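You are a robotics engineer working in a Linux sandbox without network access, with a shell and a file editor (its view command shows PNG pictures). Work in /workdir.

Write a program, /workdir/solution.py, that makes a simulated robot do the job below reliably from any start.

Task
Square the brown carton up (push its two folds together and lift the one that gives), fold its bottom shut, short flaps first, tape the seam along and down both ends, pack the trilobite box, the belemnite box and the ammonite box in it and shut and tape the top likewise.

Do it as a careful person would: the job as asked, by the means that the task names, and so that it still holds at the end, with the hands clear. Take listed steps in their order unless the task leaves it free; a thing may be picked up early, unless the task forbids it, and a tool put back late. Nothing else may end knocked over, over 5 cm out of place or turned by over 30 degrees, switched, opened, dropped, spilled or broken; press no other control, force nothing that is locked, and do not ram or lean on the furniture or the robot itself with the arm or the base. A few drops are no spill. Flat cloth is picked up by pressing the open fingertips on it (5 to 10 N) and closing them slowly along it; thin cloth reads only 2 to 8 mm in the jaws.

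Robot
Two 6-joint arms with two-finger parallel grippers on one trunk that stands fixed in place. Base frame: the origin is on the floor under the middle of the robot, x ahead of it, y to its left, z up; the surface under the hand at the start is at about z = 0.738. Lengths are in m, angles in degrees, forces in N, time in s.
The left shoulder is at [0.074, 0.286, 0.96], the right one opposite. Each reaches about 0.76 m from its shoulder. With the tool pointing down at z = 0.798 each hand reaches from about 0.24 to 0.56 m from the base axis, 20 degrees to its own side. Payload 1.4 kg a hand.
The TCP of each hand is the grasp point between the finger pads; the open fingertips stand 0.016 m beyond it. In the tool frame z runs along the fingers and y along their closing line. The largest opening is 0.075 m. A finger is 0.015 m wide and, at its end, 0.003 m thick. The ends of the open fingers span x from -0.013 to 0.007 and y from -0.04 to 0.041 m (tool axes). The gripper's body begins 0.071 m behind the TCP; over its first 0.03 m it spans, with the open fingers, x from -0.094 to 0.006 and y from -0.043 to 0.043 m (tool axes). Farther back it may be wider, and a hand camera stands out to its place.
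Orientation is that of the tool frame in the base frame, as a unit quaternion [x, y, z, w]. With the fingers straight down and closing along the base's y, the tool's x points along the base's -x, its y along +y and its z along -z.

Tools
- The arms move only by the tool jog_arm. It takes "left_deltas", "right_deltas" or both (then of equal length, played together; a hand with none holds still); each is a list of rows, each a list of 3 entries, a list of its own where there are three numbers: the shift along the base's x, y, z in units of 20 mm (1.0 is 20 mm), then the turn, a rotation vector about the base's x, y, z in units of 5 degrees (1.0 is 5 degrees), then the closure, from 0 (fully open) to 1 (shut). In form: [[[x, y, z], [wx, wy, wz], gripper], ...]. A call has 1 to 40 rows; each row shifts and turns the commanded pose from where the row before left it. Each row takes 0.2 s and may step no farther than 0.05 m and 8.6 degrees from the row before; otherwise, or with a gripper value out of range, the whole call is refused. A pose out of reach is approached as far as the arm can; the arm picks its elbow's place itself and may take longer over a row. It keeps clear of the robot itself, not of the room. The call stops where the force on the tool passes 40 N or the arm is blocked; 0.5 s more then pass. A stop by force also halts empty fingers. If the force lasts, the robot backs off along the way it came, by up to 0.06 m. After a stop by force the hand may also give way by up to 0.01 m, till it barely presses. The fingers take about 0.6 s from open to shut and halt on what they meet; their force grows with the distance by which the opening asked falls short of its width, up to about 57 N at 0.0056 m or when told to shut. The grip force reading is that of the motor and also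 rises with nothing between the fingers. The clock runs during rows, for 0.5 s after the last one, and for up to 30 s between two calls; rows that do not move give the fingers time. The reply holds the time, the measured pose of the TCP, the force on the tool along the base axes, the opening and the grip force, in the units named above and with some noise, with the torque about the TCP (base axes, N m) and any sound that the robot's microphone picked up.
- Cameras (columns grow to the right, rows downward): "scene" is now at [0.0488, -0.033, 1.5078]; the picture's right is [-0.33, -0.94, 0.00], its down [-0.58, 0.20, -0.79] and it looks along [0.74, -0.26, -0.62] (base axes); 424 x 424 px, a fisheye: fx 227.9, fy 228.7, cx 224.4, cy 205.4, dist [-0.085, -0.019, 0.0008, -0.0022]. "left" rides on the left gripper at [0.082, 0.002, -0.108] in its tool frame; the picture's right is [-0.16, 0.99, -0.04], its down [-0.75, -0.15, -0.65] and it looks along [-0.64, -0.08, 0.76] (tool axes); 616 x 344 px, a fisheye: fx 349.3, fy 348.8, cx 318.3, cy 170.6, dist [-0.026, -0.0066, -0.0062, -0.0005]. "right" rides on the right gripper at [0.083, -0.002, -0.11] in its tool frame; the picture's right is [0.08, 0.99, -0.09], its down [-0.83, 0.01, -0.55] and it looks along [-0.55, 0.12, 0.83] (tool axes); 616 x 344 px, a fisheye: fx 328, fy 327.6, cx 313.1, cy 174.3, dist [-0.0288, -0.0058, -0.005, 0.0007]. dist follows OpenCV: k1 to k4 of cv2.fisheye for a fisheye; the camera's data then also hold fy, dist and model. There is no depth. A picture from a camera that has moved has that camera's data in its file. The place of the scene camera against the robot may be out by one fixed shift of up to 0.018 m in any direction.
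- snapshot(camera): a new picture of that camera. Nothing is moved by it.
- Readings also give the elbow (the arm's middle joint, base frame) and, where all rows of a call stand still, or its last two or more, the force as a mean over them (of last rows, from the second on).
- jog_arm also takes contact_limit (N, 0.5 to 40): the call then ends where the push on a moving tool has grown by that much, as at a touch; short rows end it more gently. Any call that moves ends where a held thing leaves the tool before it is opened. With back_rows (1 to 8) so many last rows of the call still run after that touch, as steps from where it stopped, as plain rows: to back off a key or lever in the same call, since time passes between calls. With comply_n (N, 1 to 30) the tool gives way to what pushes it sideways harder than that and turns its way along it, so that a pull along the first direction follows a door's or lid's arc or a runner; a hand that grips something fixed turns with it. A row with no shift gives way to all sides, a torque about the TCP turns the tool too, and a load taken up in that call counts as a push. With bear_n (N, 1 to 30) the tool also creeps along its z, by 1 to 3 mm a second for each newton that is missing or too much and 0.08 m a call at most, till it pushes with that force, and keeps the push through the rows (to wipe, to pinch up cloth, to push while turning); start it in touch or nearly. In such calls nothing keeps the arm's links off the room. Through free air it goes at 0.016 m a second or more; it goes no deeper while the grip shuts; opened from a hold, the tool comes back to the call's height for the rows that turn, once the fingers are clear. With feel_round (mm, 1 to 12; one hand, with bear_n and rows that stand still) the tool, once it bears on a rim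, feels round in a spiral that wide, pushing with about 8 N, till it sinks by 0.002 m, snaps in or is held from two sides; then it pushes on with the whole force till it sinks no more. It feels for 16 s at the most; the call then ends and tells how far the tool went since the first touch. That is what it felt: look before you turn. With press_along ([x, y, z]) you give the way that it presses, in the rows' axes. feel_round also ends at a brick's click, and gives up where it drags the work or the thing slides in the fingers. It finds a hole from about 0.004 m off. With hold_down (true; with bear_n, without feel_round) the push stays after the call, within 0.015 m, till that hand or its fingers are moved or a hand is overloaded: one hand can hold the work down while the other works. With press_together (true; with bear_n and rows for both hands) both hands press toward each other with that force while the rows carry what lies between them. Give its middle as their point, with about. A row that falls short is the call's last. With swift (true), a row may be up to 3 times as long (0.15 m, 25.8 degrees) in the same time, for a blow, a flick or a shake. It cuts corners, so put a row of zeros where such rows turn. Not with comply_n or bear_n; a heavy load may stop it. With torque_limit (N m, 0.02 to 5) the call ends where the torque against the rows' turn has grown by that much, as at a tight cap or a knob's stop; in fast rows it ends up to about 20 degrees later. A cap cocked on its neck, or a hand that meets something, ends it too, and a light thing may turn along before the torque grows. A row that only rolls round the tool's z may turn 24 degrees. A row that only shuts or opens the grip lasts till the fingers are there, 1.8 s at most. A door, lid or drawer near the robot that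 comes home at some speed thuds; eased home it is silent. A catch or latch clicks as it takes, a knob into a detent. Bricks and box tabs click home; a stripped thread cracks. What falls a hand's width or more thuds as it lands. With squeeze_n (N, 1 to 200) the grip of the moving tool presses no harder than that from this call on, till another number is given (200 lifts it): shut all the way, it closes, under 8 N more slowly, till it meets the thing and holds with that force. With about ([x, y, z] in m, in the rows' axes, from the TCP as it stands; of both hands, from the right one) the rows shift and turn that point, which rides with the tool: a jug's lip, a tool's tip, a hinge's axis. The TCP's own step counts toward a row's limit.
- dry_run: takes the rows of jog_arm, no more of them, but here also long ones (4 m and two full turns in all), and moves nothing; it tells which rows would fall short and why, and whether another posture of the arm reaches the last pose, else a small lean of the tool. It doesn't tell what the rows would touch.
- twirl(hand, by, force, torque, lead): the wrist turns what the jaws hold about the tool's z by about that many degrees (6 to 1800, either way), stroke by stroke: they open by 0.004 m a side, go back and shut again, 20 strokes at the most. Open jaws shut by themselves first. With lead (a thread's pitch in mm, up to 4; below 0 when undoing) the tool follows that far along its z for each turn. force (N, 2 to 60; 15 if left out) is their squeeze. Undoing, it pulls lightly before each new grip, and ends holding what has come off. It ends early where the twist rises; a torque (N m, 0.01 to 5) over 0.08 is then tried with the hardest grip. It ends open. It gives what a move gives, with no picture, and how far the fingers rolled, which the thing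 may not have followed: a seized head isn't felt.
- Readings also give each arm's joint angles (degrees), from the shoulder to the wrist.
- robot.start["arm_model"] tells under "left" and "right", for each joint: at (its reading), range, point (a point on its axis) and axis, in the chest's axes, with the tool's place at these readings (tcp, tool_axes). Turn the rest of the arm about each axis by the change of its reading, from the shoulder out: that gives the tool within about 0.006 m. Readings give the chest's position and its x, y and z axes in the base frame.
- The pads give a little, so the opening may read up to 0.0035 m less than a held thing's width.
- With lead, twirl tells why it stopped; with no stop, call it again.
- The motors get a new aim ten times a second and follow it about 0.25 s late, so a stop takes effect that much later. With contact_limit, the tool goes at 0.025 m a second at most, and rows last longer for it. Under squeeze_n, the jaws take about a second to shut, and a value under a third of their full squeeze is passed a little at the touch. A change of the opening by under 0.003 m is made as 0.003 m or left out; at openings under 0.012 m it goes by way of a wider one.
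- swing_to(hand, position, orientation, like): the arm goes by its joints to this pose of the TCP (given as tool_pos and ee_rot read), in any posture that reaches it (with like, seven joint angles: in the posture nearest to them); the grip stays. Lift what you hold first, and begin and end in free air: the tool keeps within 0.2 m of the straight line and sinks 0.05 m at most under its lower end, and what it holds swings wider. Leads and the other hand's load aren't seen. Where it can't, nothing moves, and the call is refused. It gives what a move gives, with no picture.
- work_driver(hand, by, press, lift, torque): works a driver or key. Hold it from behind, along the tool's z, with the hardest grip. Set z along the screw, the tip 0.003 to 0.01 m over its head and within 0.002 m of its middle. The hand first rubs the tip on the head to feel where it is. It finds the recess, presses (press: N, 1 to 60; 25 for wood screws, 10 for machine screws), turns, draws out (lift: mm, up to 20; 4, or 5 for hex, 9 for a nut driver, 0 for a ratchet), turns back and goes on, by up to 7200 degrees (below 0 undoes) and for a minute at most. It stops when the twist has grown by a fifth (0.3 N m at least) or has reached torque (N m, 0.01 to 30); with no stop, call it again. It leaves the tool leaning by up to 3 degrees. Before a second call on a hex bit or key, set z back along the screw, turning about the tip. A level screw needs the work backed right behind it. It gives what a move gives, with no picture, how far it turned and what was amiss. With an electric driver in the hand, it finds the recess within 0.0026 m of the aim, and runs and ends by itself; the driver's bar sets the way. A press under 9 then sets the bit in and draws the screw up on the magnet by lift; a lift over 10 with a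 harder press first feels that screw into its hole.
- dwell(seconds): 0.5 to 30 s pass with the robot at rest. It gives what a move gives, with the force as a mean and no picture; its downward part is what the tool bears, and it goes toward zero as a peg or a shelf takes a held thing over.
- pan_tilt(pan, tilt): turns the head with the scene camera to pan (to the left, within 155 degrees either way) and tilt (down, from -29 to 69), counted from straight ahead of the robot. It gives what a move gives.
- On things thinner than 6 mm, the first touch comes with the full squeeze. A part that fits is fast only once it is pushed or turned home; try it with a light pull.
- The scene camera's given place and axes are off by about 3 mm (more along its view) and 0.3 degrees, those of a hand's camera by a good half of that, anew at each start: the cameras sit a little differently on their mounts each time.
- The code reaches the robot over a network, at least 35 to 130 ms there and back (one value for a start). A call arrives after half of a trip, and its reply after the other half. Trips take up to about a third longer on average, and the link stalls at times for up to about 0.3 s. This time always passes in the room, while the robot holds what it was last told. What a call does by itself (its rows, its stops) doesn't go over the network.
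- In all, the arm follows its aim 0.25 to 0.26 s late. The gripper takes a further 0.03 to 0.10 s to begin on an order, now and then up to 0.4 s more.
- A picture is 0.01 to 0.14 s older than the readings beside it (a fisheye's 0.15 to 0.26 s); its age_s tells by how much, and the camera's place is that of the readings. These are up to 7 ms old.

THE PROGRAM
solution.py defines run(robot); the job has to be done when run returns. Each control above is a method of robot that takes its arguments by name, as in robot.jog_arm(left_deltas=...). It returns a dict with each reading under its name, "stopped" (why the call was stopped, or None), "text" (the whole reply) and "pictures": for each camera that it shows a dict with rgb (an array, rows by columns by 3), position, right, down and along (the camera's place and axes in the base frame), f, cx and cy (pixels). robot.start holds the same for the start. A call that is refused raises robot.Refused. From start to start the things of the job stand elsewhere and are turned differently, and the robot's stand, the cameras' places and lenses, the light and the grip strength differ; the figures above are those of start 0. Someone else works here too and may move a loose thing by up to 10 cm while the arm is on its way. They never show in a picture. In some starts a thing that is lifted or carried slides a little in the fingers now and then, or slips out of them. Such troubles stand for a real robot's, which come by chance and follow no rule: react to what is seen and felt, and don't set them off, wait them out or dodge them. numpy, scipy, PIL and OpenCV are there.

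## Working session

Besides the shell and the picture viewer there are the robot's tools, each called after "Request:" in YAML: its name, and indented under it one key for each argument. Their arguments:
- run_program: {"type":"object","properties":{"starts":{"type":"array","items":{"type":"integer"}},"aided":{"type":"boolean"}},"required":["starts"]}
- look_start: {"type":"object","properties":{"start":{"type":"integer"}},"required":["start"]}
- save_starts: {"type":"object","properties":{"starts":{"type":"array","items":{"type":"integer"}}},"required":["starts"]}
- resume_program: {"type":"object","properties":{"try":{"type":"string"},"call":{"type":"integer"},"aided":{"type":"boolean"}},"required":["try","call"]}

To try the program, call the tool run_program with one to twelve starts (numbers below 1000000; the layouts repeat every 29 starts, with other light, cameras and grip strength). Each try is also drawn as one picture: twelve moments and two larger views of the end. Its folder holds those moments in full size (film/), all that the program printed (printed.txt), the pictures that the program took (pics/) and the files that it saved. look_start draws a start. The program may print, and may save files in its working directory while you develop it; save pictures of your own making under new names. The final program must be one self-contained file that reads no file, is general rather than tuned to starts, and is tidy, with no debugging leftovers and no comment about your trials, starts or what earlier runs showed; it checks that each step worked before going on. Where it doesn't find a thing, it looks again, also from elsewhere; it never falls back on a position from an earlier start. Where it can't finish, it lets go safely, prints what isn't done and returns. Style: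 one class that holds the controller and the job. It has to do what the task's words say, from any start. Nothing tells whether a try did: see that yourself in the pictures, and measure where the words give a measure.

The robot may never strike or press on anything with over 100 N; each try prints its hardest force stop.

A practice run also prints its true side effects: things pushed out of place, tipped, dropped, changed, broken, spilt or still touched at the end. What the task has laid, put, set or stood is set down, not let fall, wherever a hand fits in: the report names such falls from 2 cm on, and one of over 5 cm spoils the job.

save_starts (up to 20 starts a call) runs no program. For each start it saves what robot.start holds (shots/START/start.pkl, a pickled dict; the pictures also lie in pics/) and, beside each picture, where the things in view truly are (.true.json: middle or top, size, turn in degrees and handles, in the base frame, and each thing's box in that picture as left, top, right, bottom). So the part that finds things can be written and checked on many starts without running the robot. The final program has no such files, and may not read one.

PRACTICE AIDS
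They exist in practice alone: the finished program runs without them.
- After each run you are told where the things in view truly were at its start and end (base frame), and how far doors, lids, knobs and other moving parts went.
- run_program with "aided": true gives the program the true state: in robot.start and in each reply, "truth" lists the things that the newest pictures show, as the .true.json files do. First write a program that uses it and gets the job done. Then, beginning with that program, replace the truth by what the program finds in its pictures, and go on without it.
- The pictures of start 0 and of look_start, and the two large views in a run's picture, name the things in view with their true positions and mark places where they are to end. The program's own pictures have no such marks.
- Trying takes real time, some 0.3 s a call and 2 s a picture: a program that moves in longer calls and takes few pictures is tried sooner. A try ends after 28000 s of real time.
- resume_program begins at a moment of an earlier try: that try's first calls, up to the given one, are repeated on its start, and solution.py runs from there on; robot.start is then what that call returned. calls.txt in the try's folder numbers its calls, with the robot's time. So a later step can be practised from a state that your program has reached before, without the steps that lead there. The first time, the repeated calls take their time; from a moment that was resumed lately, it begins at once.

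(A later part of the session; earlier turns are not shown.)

View /tmp/a.png

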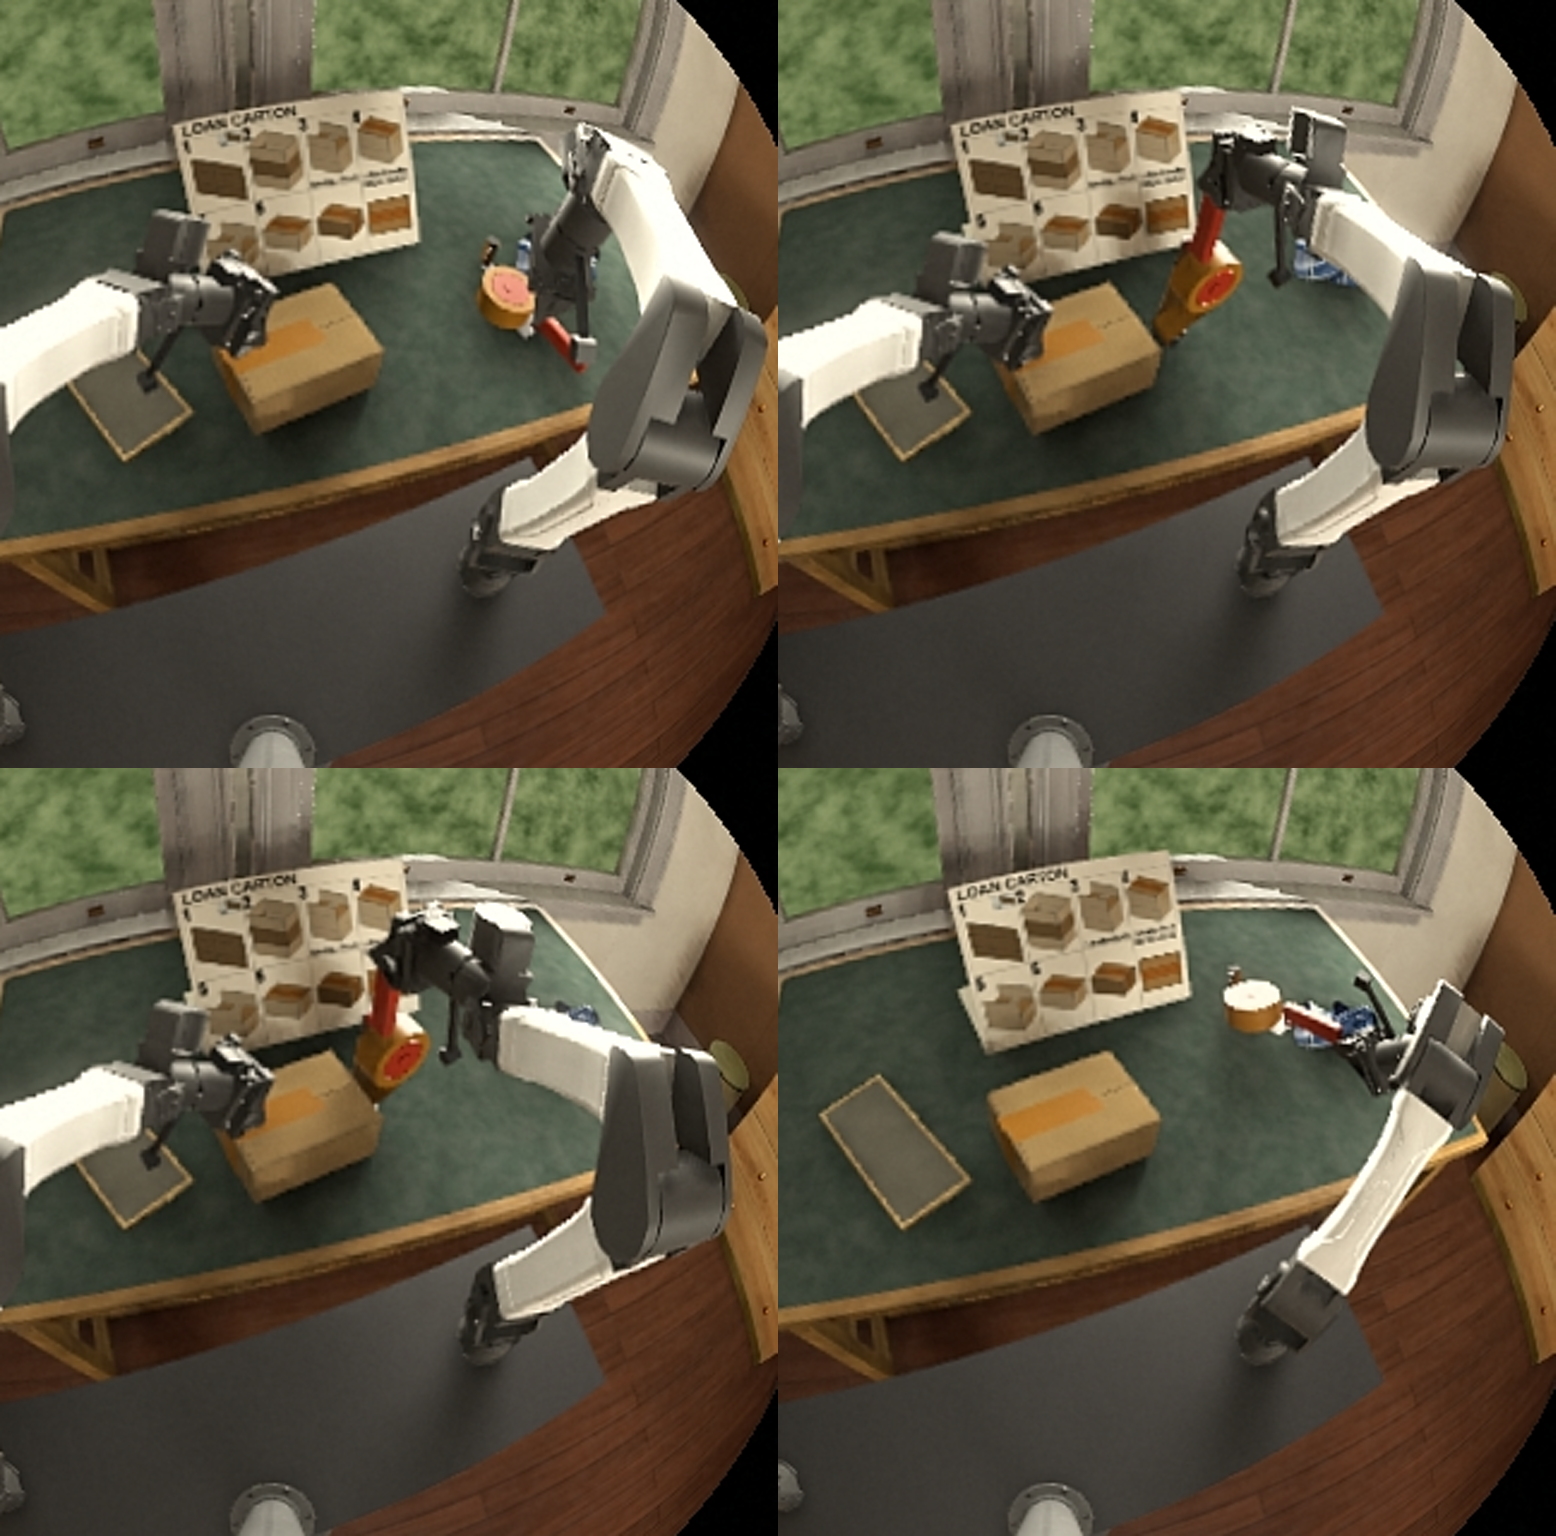

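```bash
cd /workdir && cat src/m_motion.py
```

```text
class Trouble(Exception):
    """A step could not be done."""


class Slip(Trouble):
    """A thing has slipped out of the fingers, or is gone from its place."""


class Packer:
    def __init__(self, robot):
        self.robot = robot
        self.reading = robot.start
        self.offset = {hand: np.zeros(6) for hand in SIDE}
        self.shift = {hand: np.zeros(3) for hand in SIDE}
        self.load = {hand: (0.0, TCP) for hand in SIDE}
        self.closure = {hand: 0.0 for hand in SIDE}
        self.cargo = {hand: () for hand in SIDE}
        self.bracket = {hand: np.zeros(3) for hand in SIDE}
        self.obstacles = {"stand": BODY}
        self.sight, self.table, self.brown, self.light = np.zeros(3), 0.74, 0.35, 0.6
        self.form = Form("flat", UPENDED, (0, 0, 0, 0), 0.0)
        self.carton = self.gun = self.green = self.felt = self.bare = self.backdrop = None
        self.spot = self.parking = self.gun_home = None
        self.face, self.doubted, self.boxes, self.taken, self.slots = 1, [], {}, {}, list(SLOTS)
        self.sent, self.goal, self.slack, self.aim, self.barred = {}, {}, {}, {}, []
        for hand in SIDE:
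            self.resync(hand)

    # ------------------------------------------------------------------ motion

    def call(self, name, **arguments):
        reply = getattr(self.robot, name)(**arguments)
        if "left_tool_pos" in reply:
            self.reading = reply
        return reply

    def joints(self, hand):
        return np.delete(np.array(self.reading[hand + "_joint angles"], float), 2)

    def width(self, hand):
        return self.reading[hand + "_grip_width"]

    def torques(self, hand, q, push=TCP, point=TIP):
        """Joint torques from the arm's own weight, and from its load and its push at a point of the tool."""
        p, axes, points, hinges = forward(hand, q)
        centres = np.array([points[1:3].mean(0), points[2:4].mean(0), points[4], points[4] + 0.035 * axes[:, 2],
                            p + axes @ [-0.04, 0, -0.09]])
        weights = np.triu(np.ones((6, 6)))[:, 1:] * [12.8, 9.8, 4.4, 3.4, 7.4]
        own = np.cross(weights @ centres - weights.sum(1)[:, None] * points, -Z)
        weight, centre = self.load[hand]
        outer = np.cross(p + axes @ centre - points, -weight * Z) - np.cross(p + axes @ point - points, push)
        return (own * hinges).sum(1), (outer * hinges).sum(1)

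    def true_pose(self, hand, q):
        p, axes = forward(hand, q + self.offset[hand] + FLEX * sum(self.torques(hand, q)))[:2]
        return p + self.shift[hand], axes

    def pose(self, hand, point=TCP):
        """Where a point of the tool truly is, and the tool's axes."""
        p, axes = self.true_pose(hand, self.joints(hand))
        return p + axes @ point, axes

    def aimed(self, hand, point=TCP):
        p, axes = self.aim[hand][:2]
        return p + axes @ point, axes

    def resync(self, hand):
        self.sent[hand] = np.array(self.reading[hand + "_tool_pos"]), from_quaternion(self.reading[hand + "_ee_rot"])
        self.goal[hand], self.slack[hand] = self.joints(hand), np.zeros(6)
        self.aim[hand] = (*self.pose(hand), np.zeros(3), TIP)

    def recover(self, hand):
        """After a stop the commanded pose isn't known: command the pose in which the hand is."""
        self.resync(hand)
        try:
            self.call("swing_to", hand=hand, position=list(self.reading[hand + "_tool_pos"]),
                      orientation=list(self.reading[hand + "_ee_rot"]), like=list(self.reading[hand + "_joint angles"]))
        except self.robot.Refused:
            pass

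    def margin(self, hand, p, axes, point=TCP):
        """Degrees left to the nearest joint limit in these poses."""
        return joint_margin(inverse(hand, p - axes @ point - self.shift[hand], axes) - self.offset[hand])

    def balls(self, hand, p, axes, opening):
        centres, radii = arm_balls(hand, p - self.shift[hand], axes, opening, self.cargo[hand])
        return centres + self.shift[hand], radii

    def gaps(self, hand, p, axes, opening=0.0, other=False, touch=(), close=3, **instead):
        """The arm's room in these poses to the obstacles and the other arm. The fingertips may come closer, and touch some."""
        centres, radii = self.balls(hand, p, axes, opening)
        worth = np.clip(0.12 / np.linalg.norm(centres - (p + axes @ TIP)[..., None, :], axis=-1), 1, close)
        room = {}
        for name, boxes in {**self.obstacles, **instead}.items():
            if boxes:
                gaps = (np.min([box_distance(centres, box) for box in boxes], 0) - radii) * worth
                room[name] = gaps[..., 8 * (name in touch):].min(-1)
        if other:
            theirs, sizes = self.balls(MATE[hand], *other[:2], self.width(MATE[hand]))
            apart = (centres ** 2).sum(-1)[..., None] - 2 * centres @ theirs.T + (theirs ** 2).sum(-1)
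            room["arm"] = (np.sqrt(np.abs(apart)) - radii[:, None] - sizes).min((-1, -2))
        return room

    def ease(self, hand, p, axes, point=TIP, touch=("table", "carton"), **more):
        """How comfortable poses are: below 0 they can't be taken, at 1 there is room to spare."""
        p = p - axes @ point
        axes = np.broadcast_to(axes, p.shape + (3,))
        ease = np.minimum(self.margin(hand, p, axes) / 15, 1)
        able = ease > -0.5
        if able.any():
            room = np.min(list(self.gaps(hand, p[able], axes[able], touch=touch, **more).values()), 0)
            ease[able] = np.minimum(ease[able], room / 0.025)
        ease[~able] -= 5
        for position, turn in self.barred:
            ease -= 0.4 * (np.linalg.norm(p - position, axis=-1) < 0.09) * ((axes * turn).sum((-1, -2)) > 2.97)
        return ease

    def stance(self, hand, positions, liked, point=TIP, **more):
        """The tool axes, near those that are liked, in which all these positions are easiest; and that ease."""
        ease = self.ease(hand, np.array(positions)[:, None], TILTS @ liked, point, **more).min(0)
        best = np.argmax(np.minimum(ease, 0.25 + ease / 4) - TILTED / 70)
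        return TILTS[best] @ liked, ease[best]

    def reachable(self, hand, p, axes, point):
        """The axes, tilted no more than need be, with which a point of the tool gets to a position."""
        for _ in range(25):
            if self.margin(hand, p, axes, point) > 1.5:
                break
            axes = least(NUDGES @ axes, -self.margin(hand, p, NUDGES @ axes, point))
        return axes

    def wanted_joints(self, hand, aim):
        """The readings that belong to an aim, and how far the motors give under its forces."""
        q = inverse(hand, aim[0] - self.shift[hand], aim[1])
        own, outer = self.torques(hand, q, *aim[2:])
        return q - self.offset[hand] - FLEX * (own + outer), COMPLIANCE * outer

    def bows(self, hand, *ends):
        """Ever wider ways between two poses, by evenly turning joints, as positions and axes."""
        t, top = np.linspace(0, np.pi, 37)[:, None], max(p[2] for p, _ in ends)
        for level, rise, back in BOWS:
            lifted = [np.r_[p[:2], max(p[2], top + level)] for p, _ in ends]
            q0, q1 = (inverse(hand, p - self.shift[hand], end[1]) for p, end in zip(lifted, ends))
            plain, turns = map(np.array, zip(*[forward(hand, q)[:2] for q in q0 + (q1 - q0) * (1 - np.cos(t)) / 2]))
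            bow = plain + self.shift[hand] + np.sin(t) * (rise * Z + back * unit((shoulder(hand) - plain) * [1, 1, 0]))
            path = np.vstack([np.linspace(ends[0][0], bow[0], 5, False), bow, np.linspace(bow[-1], ends[1][0], 6)[1:]])
            turns = np.vstack([[ends[0][1]] * 5, turns, [ends[1][1]] * 5])
            yaw, bend = (inverse(hand, path - self.shift[hand], turns) - self.offset[hand]).T[[0, 3]]
            relief = np.minimum(0.7 * lack(np.max([*bend[[0, -1]], JOINT_HIGH[3] - 10]), bend), 40)
            yield path, rot("z", SIDE[hand] * yaw) @ rot("y", -relief) @ rot("z", -SIDE[hand] * yaw) @ turns

    def route(self, hand, p, axes, other):
        """Aims that lead to a pose in a bow that clears the obstacles."""
        opening, options = max(self.width(hand), (1 - self.closure[hand]) * OPENING), []
        for path, turns in self.bows(hand, self.aim[hand][:2], (p, axes)):
            room = np.array([*self.gaps(hand, path, turns, opening, other, close=1.4).values(),
                             self.margin(hand, path, turns) / 200 + 0.012])
            wanted = np.min([room[:, end, None] + np.linalg.norm(path - path[end], axis=1) / 8 for end in (0, -1)], 0)
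            options.append(((np.minimum(wanted, 0.035) - room).max() + len(options) / 4000, path, turns))
            if options[-1][0] < 0.008:
                break
        _, path, turns = min(options, key=lambda option: option[0])
        q = inverse(hand, path - self.shift[hand], turns)
        spins = [np.linalg.norm(turn_of(b @ a.T)) for a, b in zip(turns, turns[1:])]
        rows = np.max([np.linalg.norm(np.diff(path, axis=0), axis=1) * 175, spins, np.abs(np.diff(q, axis=0)).max(1)], 0)
        rows = np.r_[0, np.cumsum(rows + 1e-6)] / (5 if self.load[hand][0] else 6.7)
        t = np.linspace(0, 1, int(rows[-1]) + 3)[1:]
        q = np.transpose([np.interp((t - np.sin(2 * np.pi * t) / 25) * rows[-1], rows, joint) for joint in q.T])
        return [(p + self.shift[hand], axes, TCP, TIP) for p, axes in (forward(hand, row)[:2] for row in q)]

    def command(self, hand, aim):
        """The pose to send for an aim: past it by what the joints give and by their friction."""
        q, give = self.wanted_joints(hand, aim)
        goal = q - give / max(1, np.abs(give).max() / 18)
        change = goal - self.goal[hand]
        self.slack[hand] += np.minimum(np.abs(change) / 0.25, 1) * (np.sign(change) * FRICTION - self.slack[hand])
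        self.goal[hand], self.aim[hand] = goal, aim
        return forward(hand, np.clip(goal + self.slack[hand], JOINT_LOW, JOINT_HIGH))[:2]

    def play(self, paths, **options):
        """Run the hands' aims together; False if the robot stopped short."""
        rows = {hand: [] for hand in paths}
        for i in range(max(map(len, paths.values()))):
            steps = {}
            for hand, path in paths.items():
                p, axes = self.command(hand, path[min(i, len(path) - 1)])
                steps[hand] = (p - self.sent[hand][0]) / 0.02, turn_of(axes @ self.sent[hand][1].T) / 5
                self.sent[hand] = p, axes
            parts = int(max(max(np.linalg.norm(d) / 2.45, np.linalg.norm(w) / 1.69) for d, w in steps.values())) + 1
            for hand, (d, w) in steps.items():
                rows[hand] += [[(d / parts).tolist(), (w / parts).tolist(), float(self.closure[hand])]] * parts
        for i in range(0, len(rows[hand]), 40):
            reply = self.call("jog_arm", **{hand + "_deltas": rows[hand][i:i + 40] for hand in paths}, **options)
            short = SIDE if reply["stopped"] else paths if any("out of reach" in key for key in reply) else ()
            pressing = {hand: [self.aim[hand]] for hand in short if hand not in paths and self.aim[hand][2].any()}
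            for hand in short:
                self.recover(hand)
            if pressing:
                self.play(pressing)
            for hand, (name, width, _) in self.taken.items():
                if self.width(hand) < 0.6 * width or "left the tool" in str(reply["stopped"]):
                    self.let_go(hand, OPENING)
                    raise Slip(f"the {name} slips out of the fingers")
            if short:
                return False
        return True

    def sweep(self, stops, point=TIP, step=0.03, turn=6.0, **options):
        """Lead a point of each hand's tool straight through its (position, axes[, push]) stops, the hands in step."""
        paths = {hand: [self.aim[hand]] for hand in stops}
        for together in zip(*stops.values()):
            starts = [(p + axes @ point, axes, push) for p, axes, push, _ in (path[-1] for path in paths.values())]
            legs = np.array([[stop[0] - p, turn_of(stop[1] @ axes.T), (stop[2] if len(stop) > 2 else TCP) - push]
                             for stop, (p, axes, push) in zip(together, starts)])
            count = int((np.linalg.norm(legs, axis=-1) / [step, turn, 3]).max() - 1e-6) + 1
            for t in np.arange(1, count + 1) / count:
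                for hand, (p, axes, push), (shift, spin, more) in zip(paths, starts, legs * t):
                    axes = self.reachable(hand, p + shift, turn_by(spin) @ axes, point)
                    paths[hand].append((p + shift - axes @ point, axes, push + more, point))
        return self.play({hand: path[1:] for hand, path in paths.items()}, **options)

    def move(self, hand, *stops, **options):
        return self.sweep({hand: stops}, **options)

    def nudge(self, hand, by, push=TCP, point=TIP, **options):
        p, axes = self.aimed(hand, point)
        return self.move(hand, (p + by, axes, push), point=point, **options)

    def travel(self, goals, point=TIP):
        """Take a point of each hand's tool through free air to a position, with these axes."""
        goals = {hand: (p, self.reachable(hand, p, axes, point)) for hand, (p, axes) in goals.items()}
        shutting = [hand for hand in goals if hand not in self.taken and self.width(hand) > (1.15 - self.closure[hand]) * OPENING]
        if shutting:
            self.play({hand: [self.aim[hand]] for hand in shutting})
        for within in (0.018, 0.03, 0.03):
            paths = {hand: self.route(hand, p - axes @ point, axes, len(goals) == 1 and self.aim[MATE[hand]])
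                     for hand, (p, axes) in goals.items()}
            if self.play(paths) and all(np.linalg.norm(self.miss(hand)) < within for hand in goals):
                return
            for hand in goals:
                self.recover(hand)
                self.nudge(hand, 0.04 * Z)
        self.barred += goals.values()
        raise Trouble("the arm's way is blocked")

    def rest(self, *hands, out=35):
        """Take hands to the side, out of the scene camera's way."""
        self.travel({hand: (shoulder(hand) + rot("z", -out * SIDE[hand]) @ [0.27, 0, 0.03],
                            rot("z", -out * SIDE[hand]) @ rot("y", -15) @ DOWN) for hand in hands})

    def jaws(self, hand, opening, **options):
        self.closure[hand] = float(np.clip(1 - opening / OPENING, 0, 1))
        self.play({hand: [self.aim[hand]]}, **options)

    def miss(self, hand, point=TIP):
        return self.pose(hand, point)[0] - self.aimed(hand, point)[0]

    def settle(self, *hands, point=TIP, within=0.0015, tries=3):
        """Work off what friction leaves between aim and pose, in free air."""
        for _ in range(tries):
            late = [hand for hand in hands if np.linalg.norm(self.miss(hand, point)) > within]
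            if not late:
                return
            for hand in late:
                error = self.wanted_joints(hand, self.aim[hand])[0] - self.joints(hand)
                slack = self.slack[hand]
                onward = np.where(error * slack > 0, slack + error * [1, 1, 1, 0.6, 0.6, 0.6], np.sign(error) * FRICTION * 0.8)
                self.slack[hand] = np.where(np.abs(error) > [0.1, 0.1, 0.12, 0.2, 0.2, 0.4], np.clip(onward, -3, 3), slack)
            self.play({hand: [self.aim[hand]] for hand in late})
```

```bash
cd /workdir && grep -n "^GUN\|^HANDLE\|^ROLL\|^TAPING\|^NOSE\|^CARRYING\|^RED_PARTS\|^PLATE\|^RESTS\|^HOIST\|^CAMERA\|^GAZE" -A1 src/a_head.py src/b_shapes.py src/d_ways.py | cut -c1-190; sed -n '/def withdraw/,$p' src/q_pack.py; ls runs/145_start500115/v5[5-9]*; python3 - <<'E'
import cv2,numpy as np,glob
D='runs/145_start500115/'
r=sorted(glob.glob(D+'v5[5-9]*right.png')); s=sorted(glob.glob(D+'v5[5-9]*scene.png'))
ims=[cv2.imread(f) for f in (r[1],D+'v644_right.png')]
sc=[cv2.resize(cv2.imread(f)[60:260,116:424],None,fx=2,fy=2,interpolation=cv2.INTER_CUBIC) for f in (s[0],D+'v625_scene.png')]
cv2.imwrite('/tmp/a.png',np.vstack([np.hstack(ims),np.hstack(sc)]))
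E
```

```text
src/a_head.py:29:CAMERA, GAZE = np.array([[0.082, 0.0, -0.109], [-0.582, 0.0, 0.813]])
src/a_head.py-30-OPENING = 0.075
--
src/b_shapes.py:9:GUN_HEIGHT, GUN_WEIGHT = 0.029, 4.5
src/b_shapes.py:10:HANDLE, ROLL, ROLLER = np.array([[-0.092, -0.0175, 0], [0.034, 0.0075, 0], [0.141, -0.05, 0]])
src/b_shapes.py:11:GUN = [(HANDLE, np.eye(3), np.array([0.062, 0.011, 0.016])),
src/b_shapes.py-12-       (np.array([0.105, -0.037, 0]), rot("z", -10), np.array([0.047, 0.016, 0.025]))] + [
--
src/b_shapes.py:14:PLATE = [(np.array([0.02, -0.004, -0.027]), np.eye(3), np.array([0.064, 0.03, 0.001])),
src/b_shapes.py-15-         (np.array([0.103, -0.018, -0.027]), rot("z", -42), np.array([0.05, 0.014, 0.001]))]
src/b_shapes.py:16:RED_PARTS = [(HANDLE, np.eye(3), np.array([0.062, 0.01, 0.016]))] + [
src/b_shapes.py-17-    (ROLL + 0.026 * Z, rot("z", turn), np.array([0.0365, 0.0098, 0.0002])) for turn in range(0, 180, 30)]
src/b_shapes.py:18:GUN_BALLS = np.array([[x, -0.0175, 0, 0.017] for x in (-0.138, -0.11, -0.08, -0.05)]
src/b_shapes.py-19-                     + [[0.034 + x, 0.0075 + y, 0, 0.028] for x in (-0.024, 0.024) for y in (-0.024, 0.024)]
--
src/b_shapes.py:22:RESTS = {1: (np.eye(3), GUN_HEIGHT), -1: (rot("x", 180), GUN_HEIGHT), 2: (rot("y", -6) @ rot("x", 90), 0.046),
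src/b_shapes.py-23-         3: (rot("y", 142) @ rot("x", 90), 0.082), 4: (rot("y", 201) @ rot("x", 90), 0.05)}
--
src/d_ways.py:17:TAPING = np.array([-0.047, HANDLE[1], -0.002, -24, 0, 180])
src/d_ways.py:18:CARRYING = np.array([[-0.062, HANDLE[1], -0.005, lean, 0, roll] for roll, leans in ((0, (-12, -24, -36)), (180, (-24, -8, 8, 24)))
src/d_ways.py-19-                     for lean in leans])
--
src/d_ways.py:25:TAPING_AXES = rot("y", TAPING[3]) @ DOWN @ rot("z", TAPING[5])
src/d_ways.py:26:NOSE = (ROLLER + [-0.009, 0.003, -0.005] - TAPING[:3]) @ TAPING_AXES
src/d_ways.py-27-# The way of a hand that raises the end of the gun's handle till it is in line with the fingers: along it, above it, lean.
src/d_ways.py:28:HOIST = np.array([[-0.105, -0.004, -30], [-0.095, 0.05, -32], [-0.068, 0.1, -35], [-0.03, 0.147, -40], [-0.008, 0.167, -45]])
src/d_ways.py-29-# The point on the sloping backs of the shut fingers that presses on a flap's edge, and the corner where they end.
    def withdraw(self):
        """Put back what is held, let go of the carton and take the hands away."""
        for hand in SIDE:
            with suppress(Trouble, self.robot.Refused):
                self.nudge(hand, TCP)
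                if hand in self.taken:
                    self.put_down(hand, *self.taken[hand][2])
                else:
                    self.jaws(hand, max(self.width(hand), 0.03))
                    self.nudge(hand, 0.02 * Z - 0.04 * self.aim[hand][1][:, 2])
                self.rest(hand)

    def work(self):
        """Do the steps in turn. After trouble, take the hands away, look again and take the step up anew."""
        steps, troubles = self.steps(), []
        while steps and len(troubles) < 3:
            try:
                if troubles and self.spot is not None:
                    self.track()
                steps[0][1]()
                steps, troubles = steps[1:], []
            except (Trouble, self.robot.Refused) as trouble:
                troubles.append(trouble)
            if troubles or not steps:
                self.withdraw()
        if steps:
            print(f"Stopped: {troubles[0]}. Not done: {', '.join(name for name, _ in steps)}.")


def run(robot):
    Packer(robot).work()
runs/145_start500115/v551_right.png
runs/145_start500115/v558_scene.png
runs/145_start500115/v562_scene.png
runs/145_start500115/v568_scene.png
runs/145_start500115/v570_scene.png
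runs/145_start500115/v573_scene.png
runs/145_start500115/v579_right.png
runs/145_start500115/v588_right.png
runs/145_start500115/v591_scene.png
runs/145_start500115/v594_scene.png
runs/145_start500115/v597_scene.png
runs/145_start500115/v599_scene.png
```

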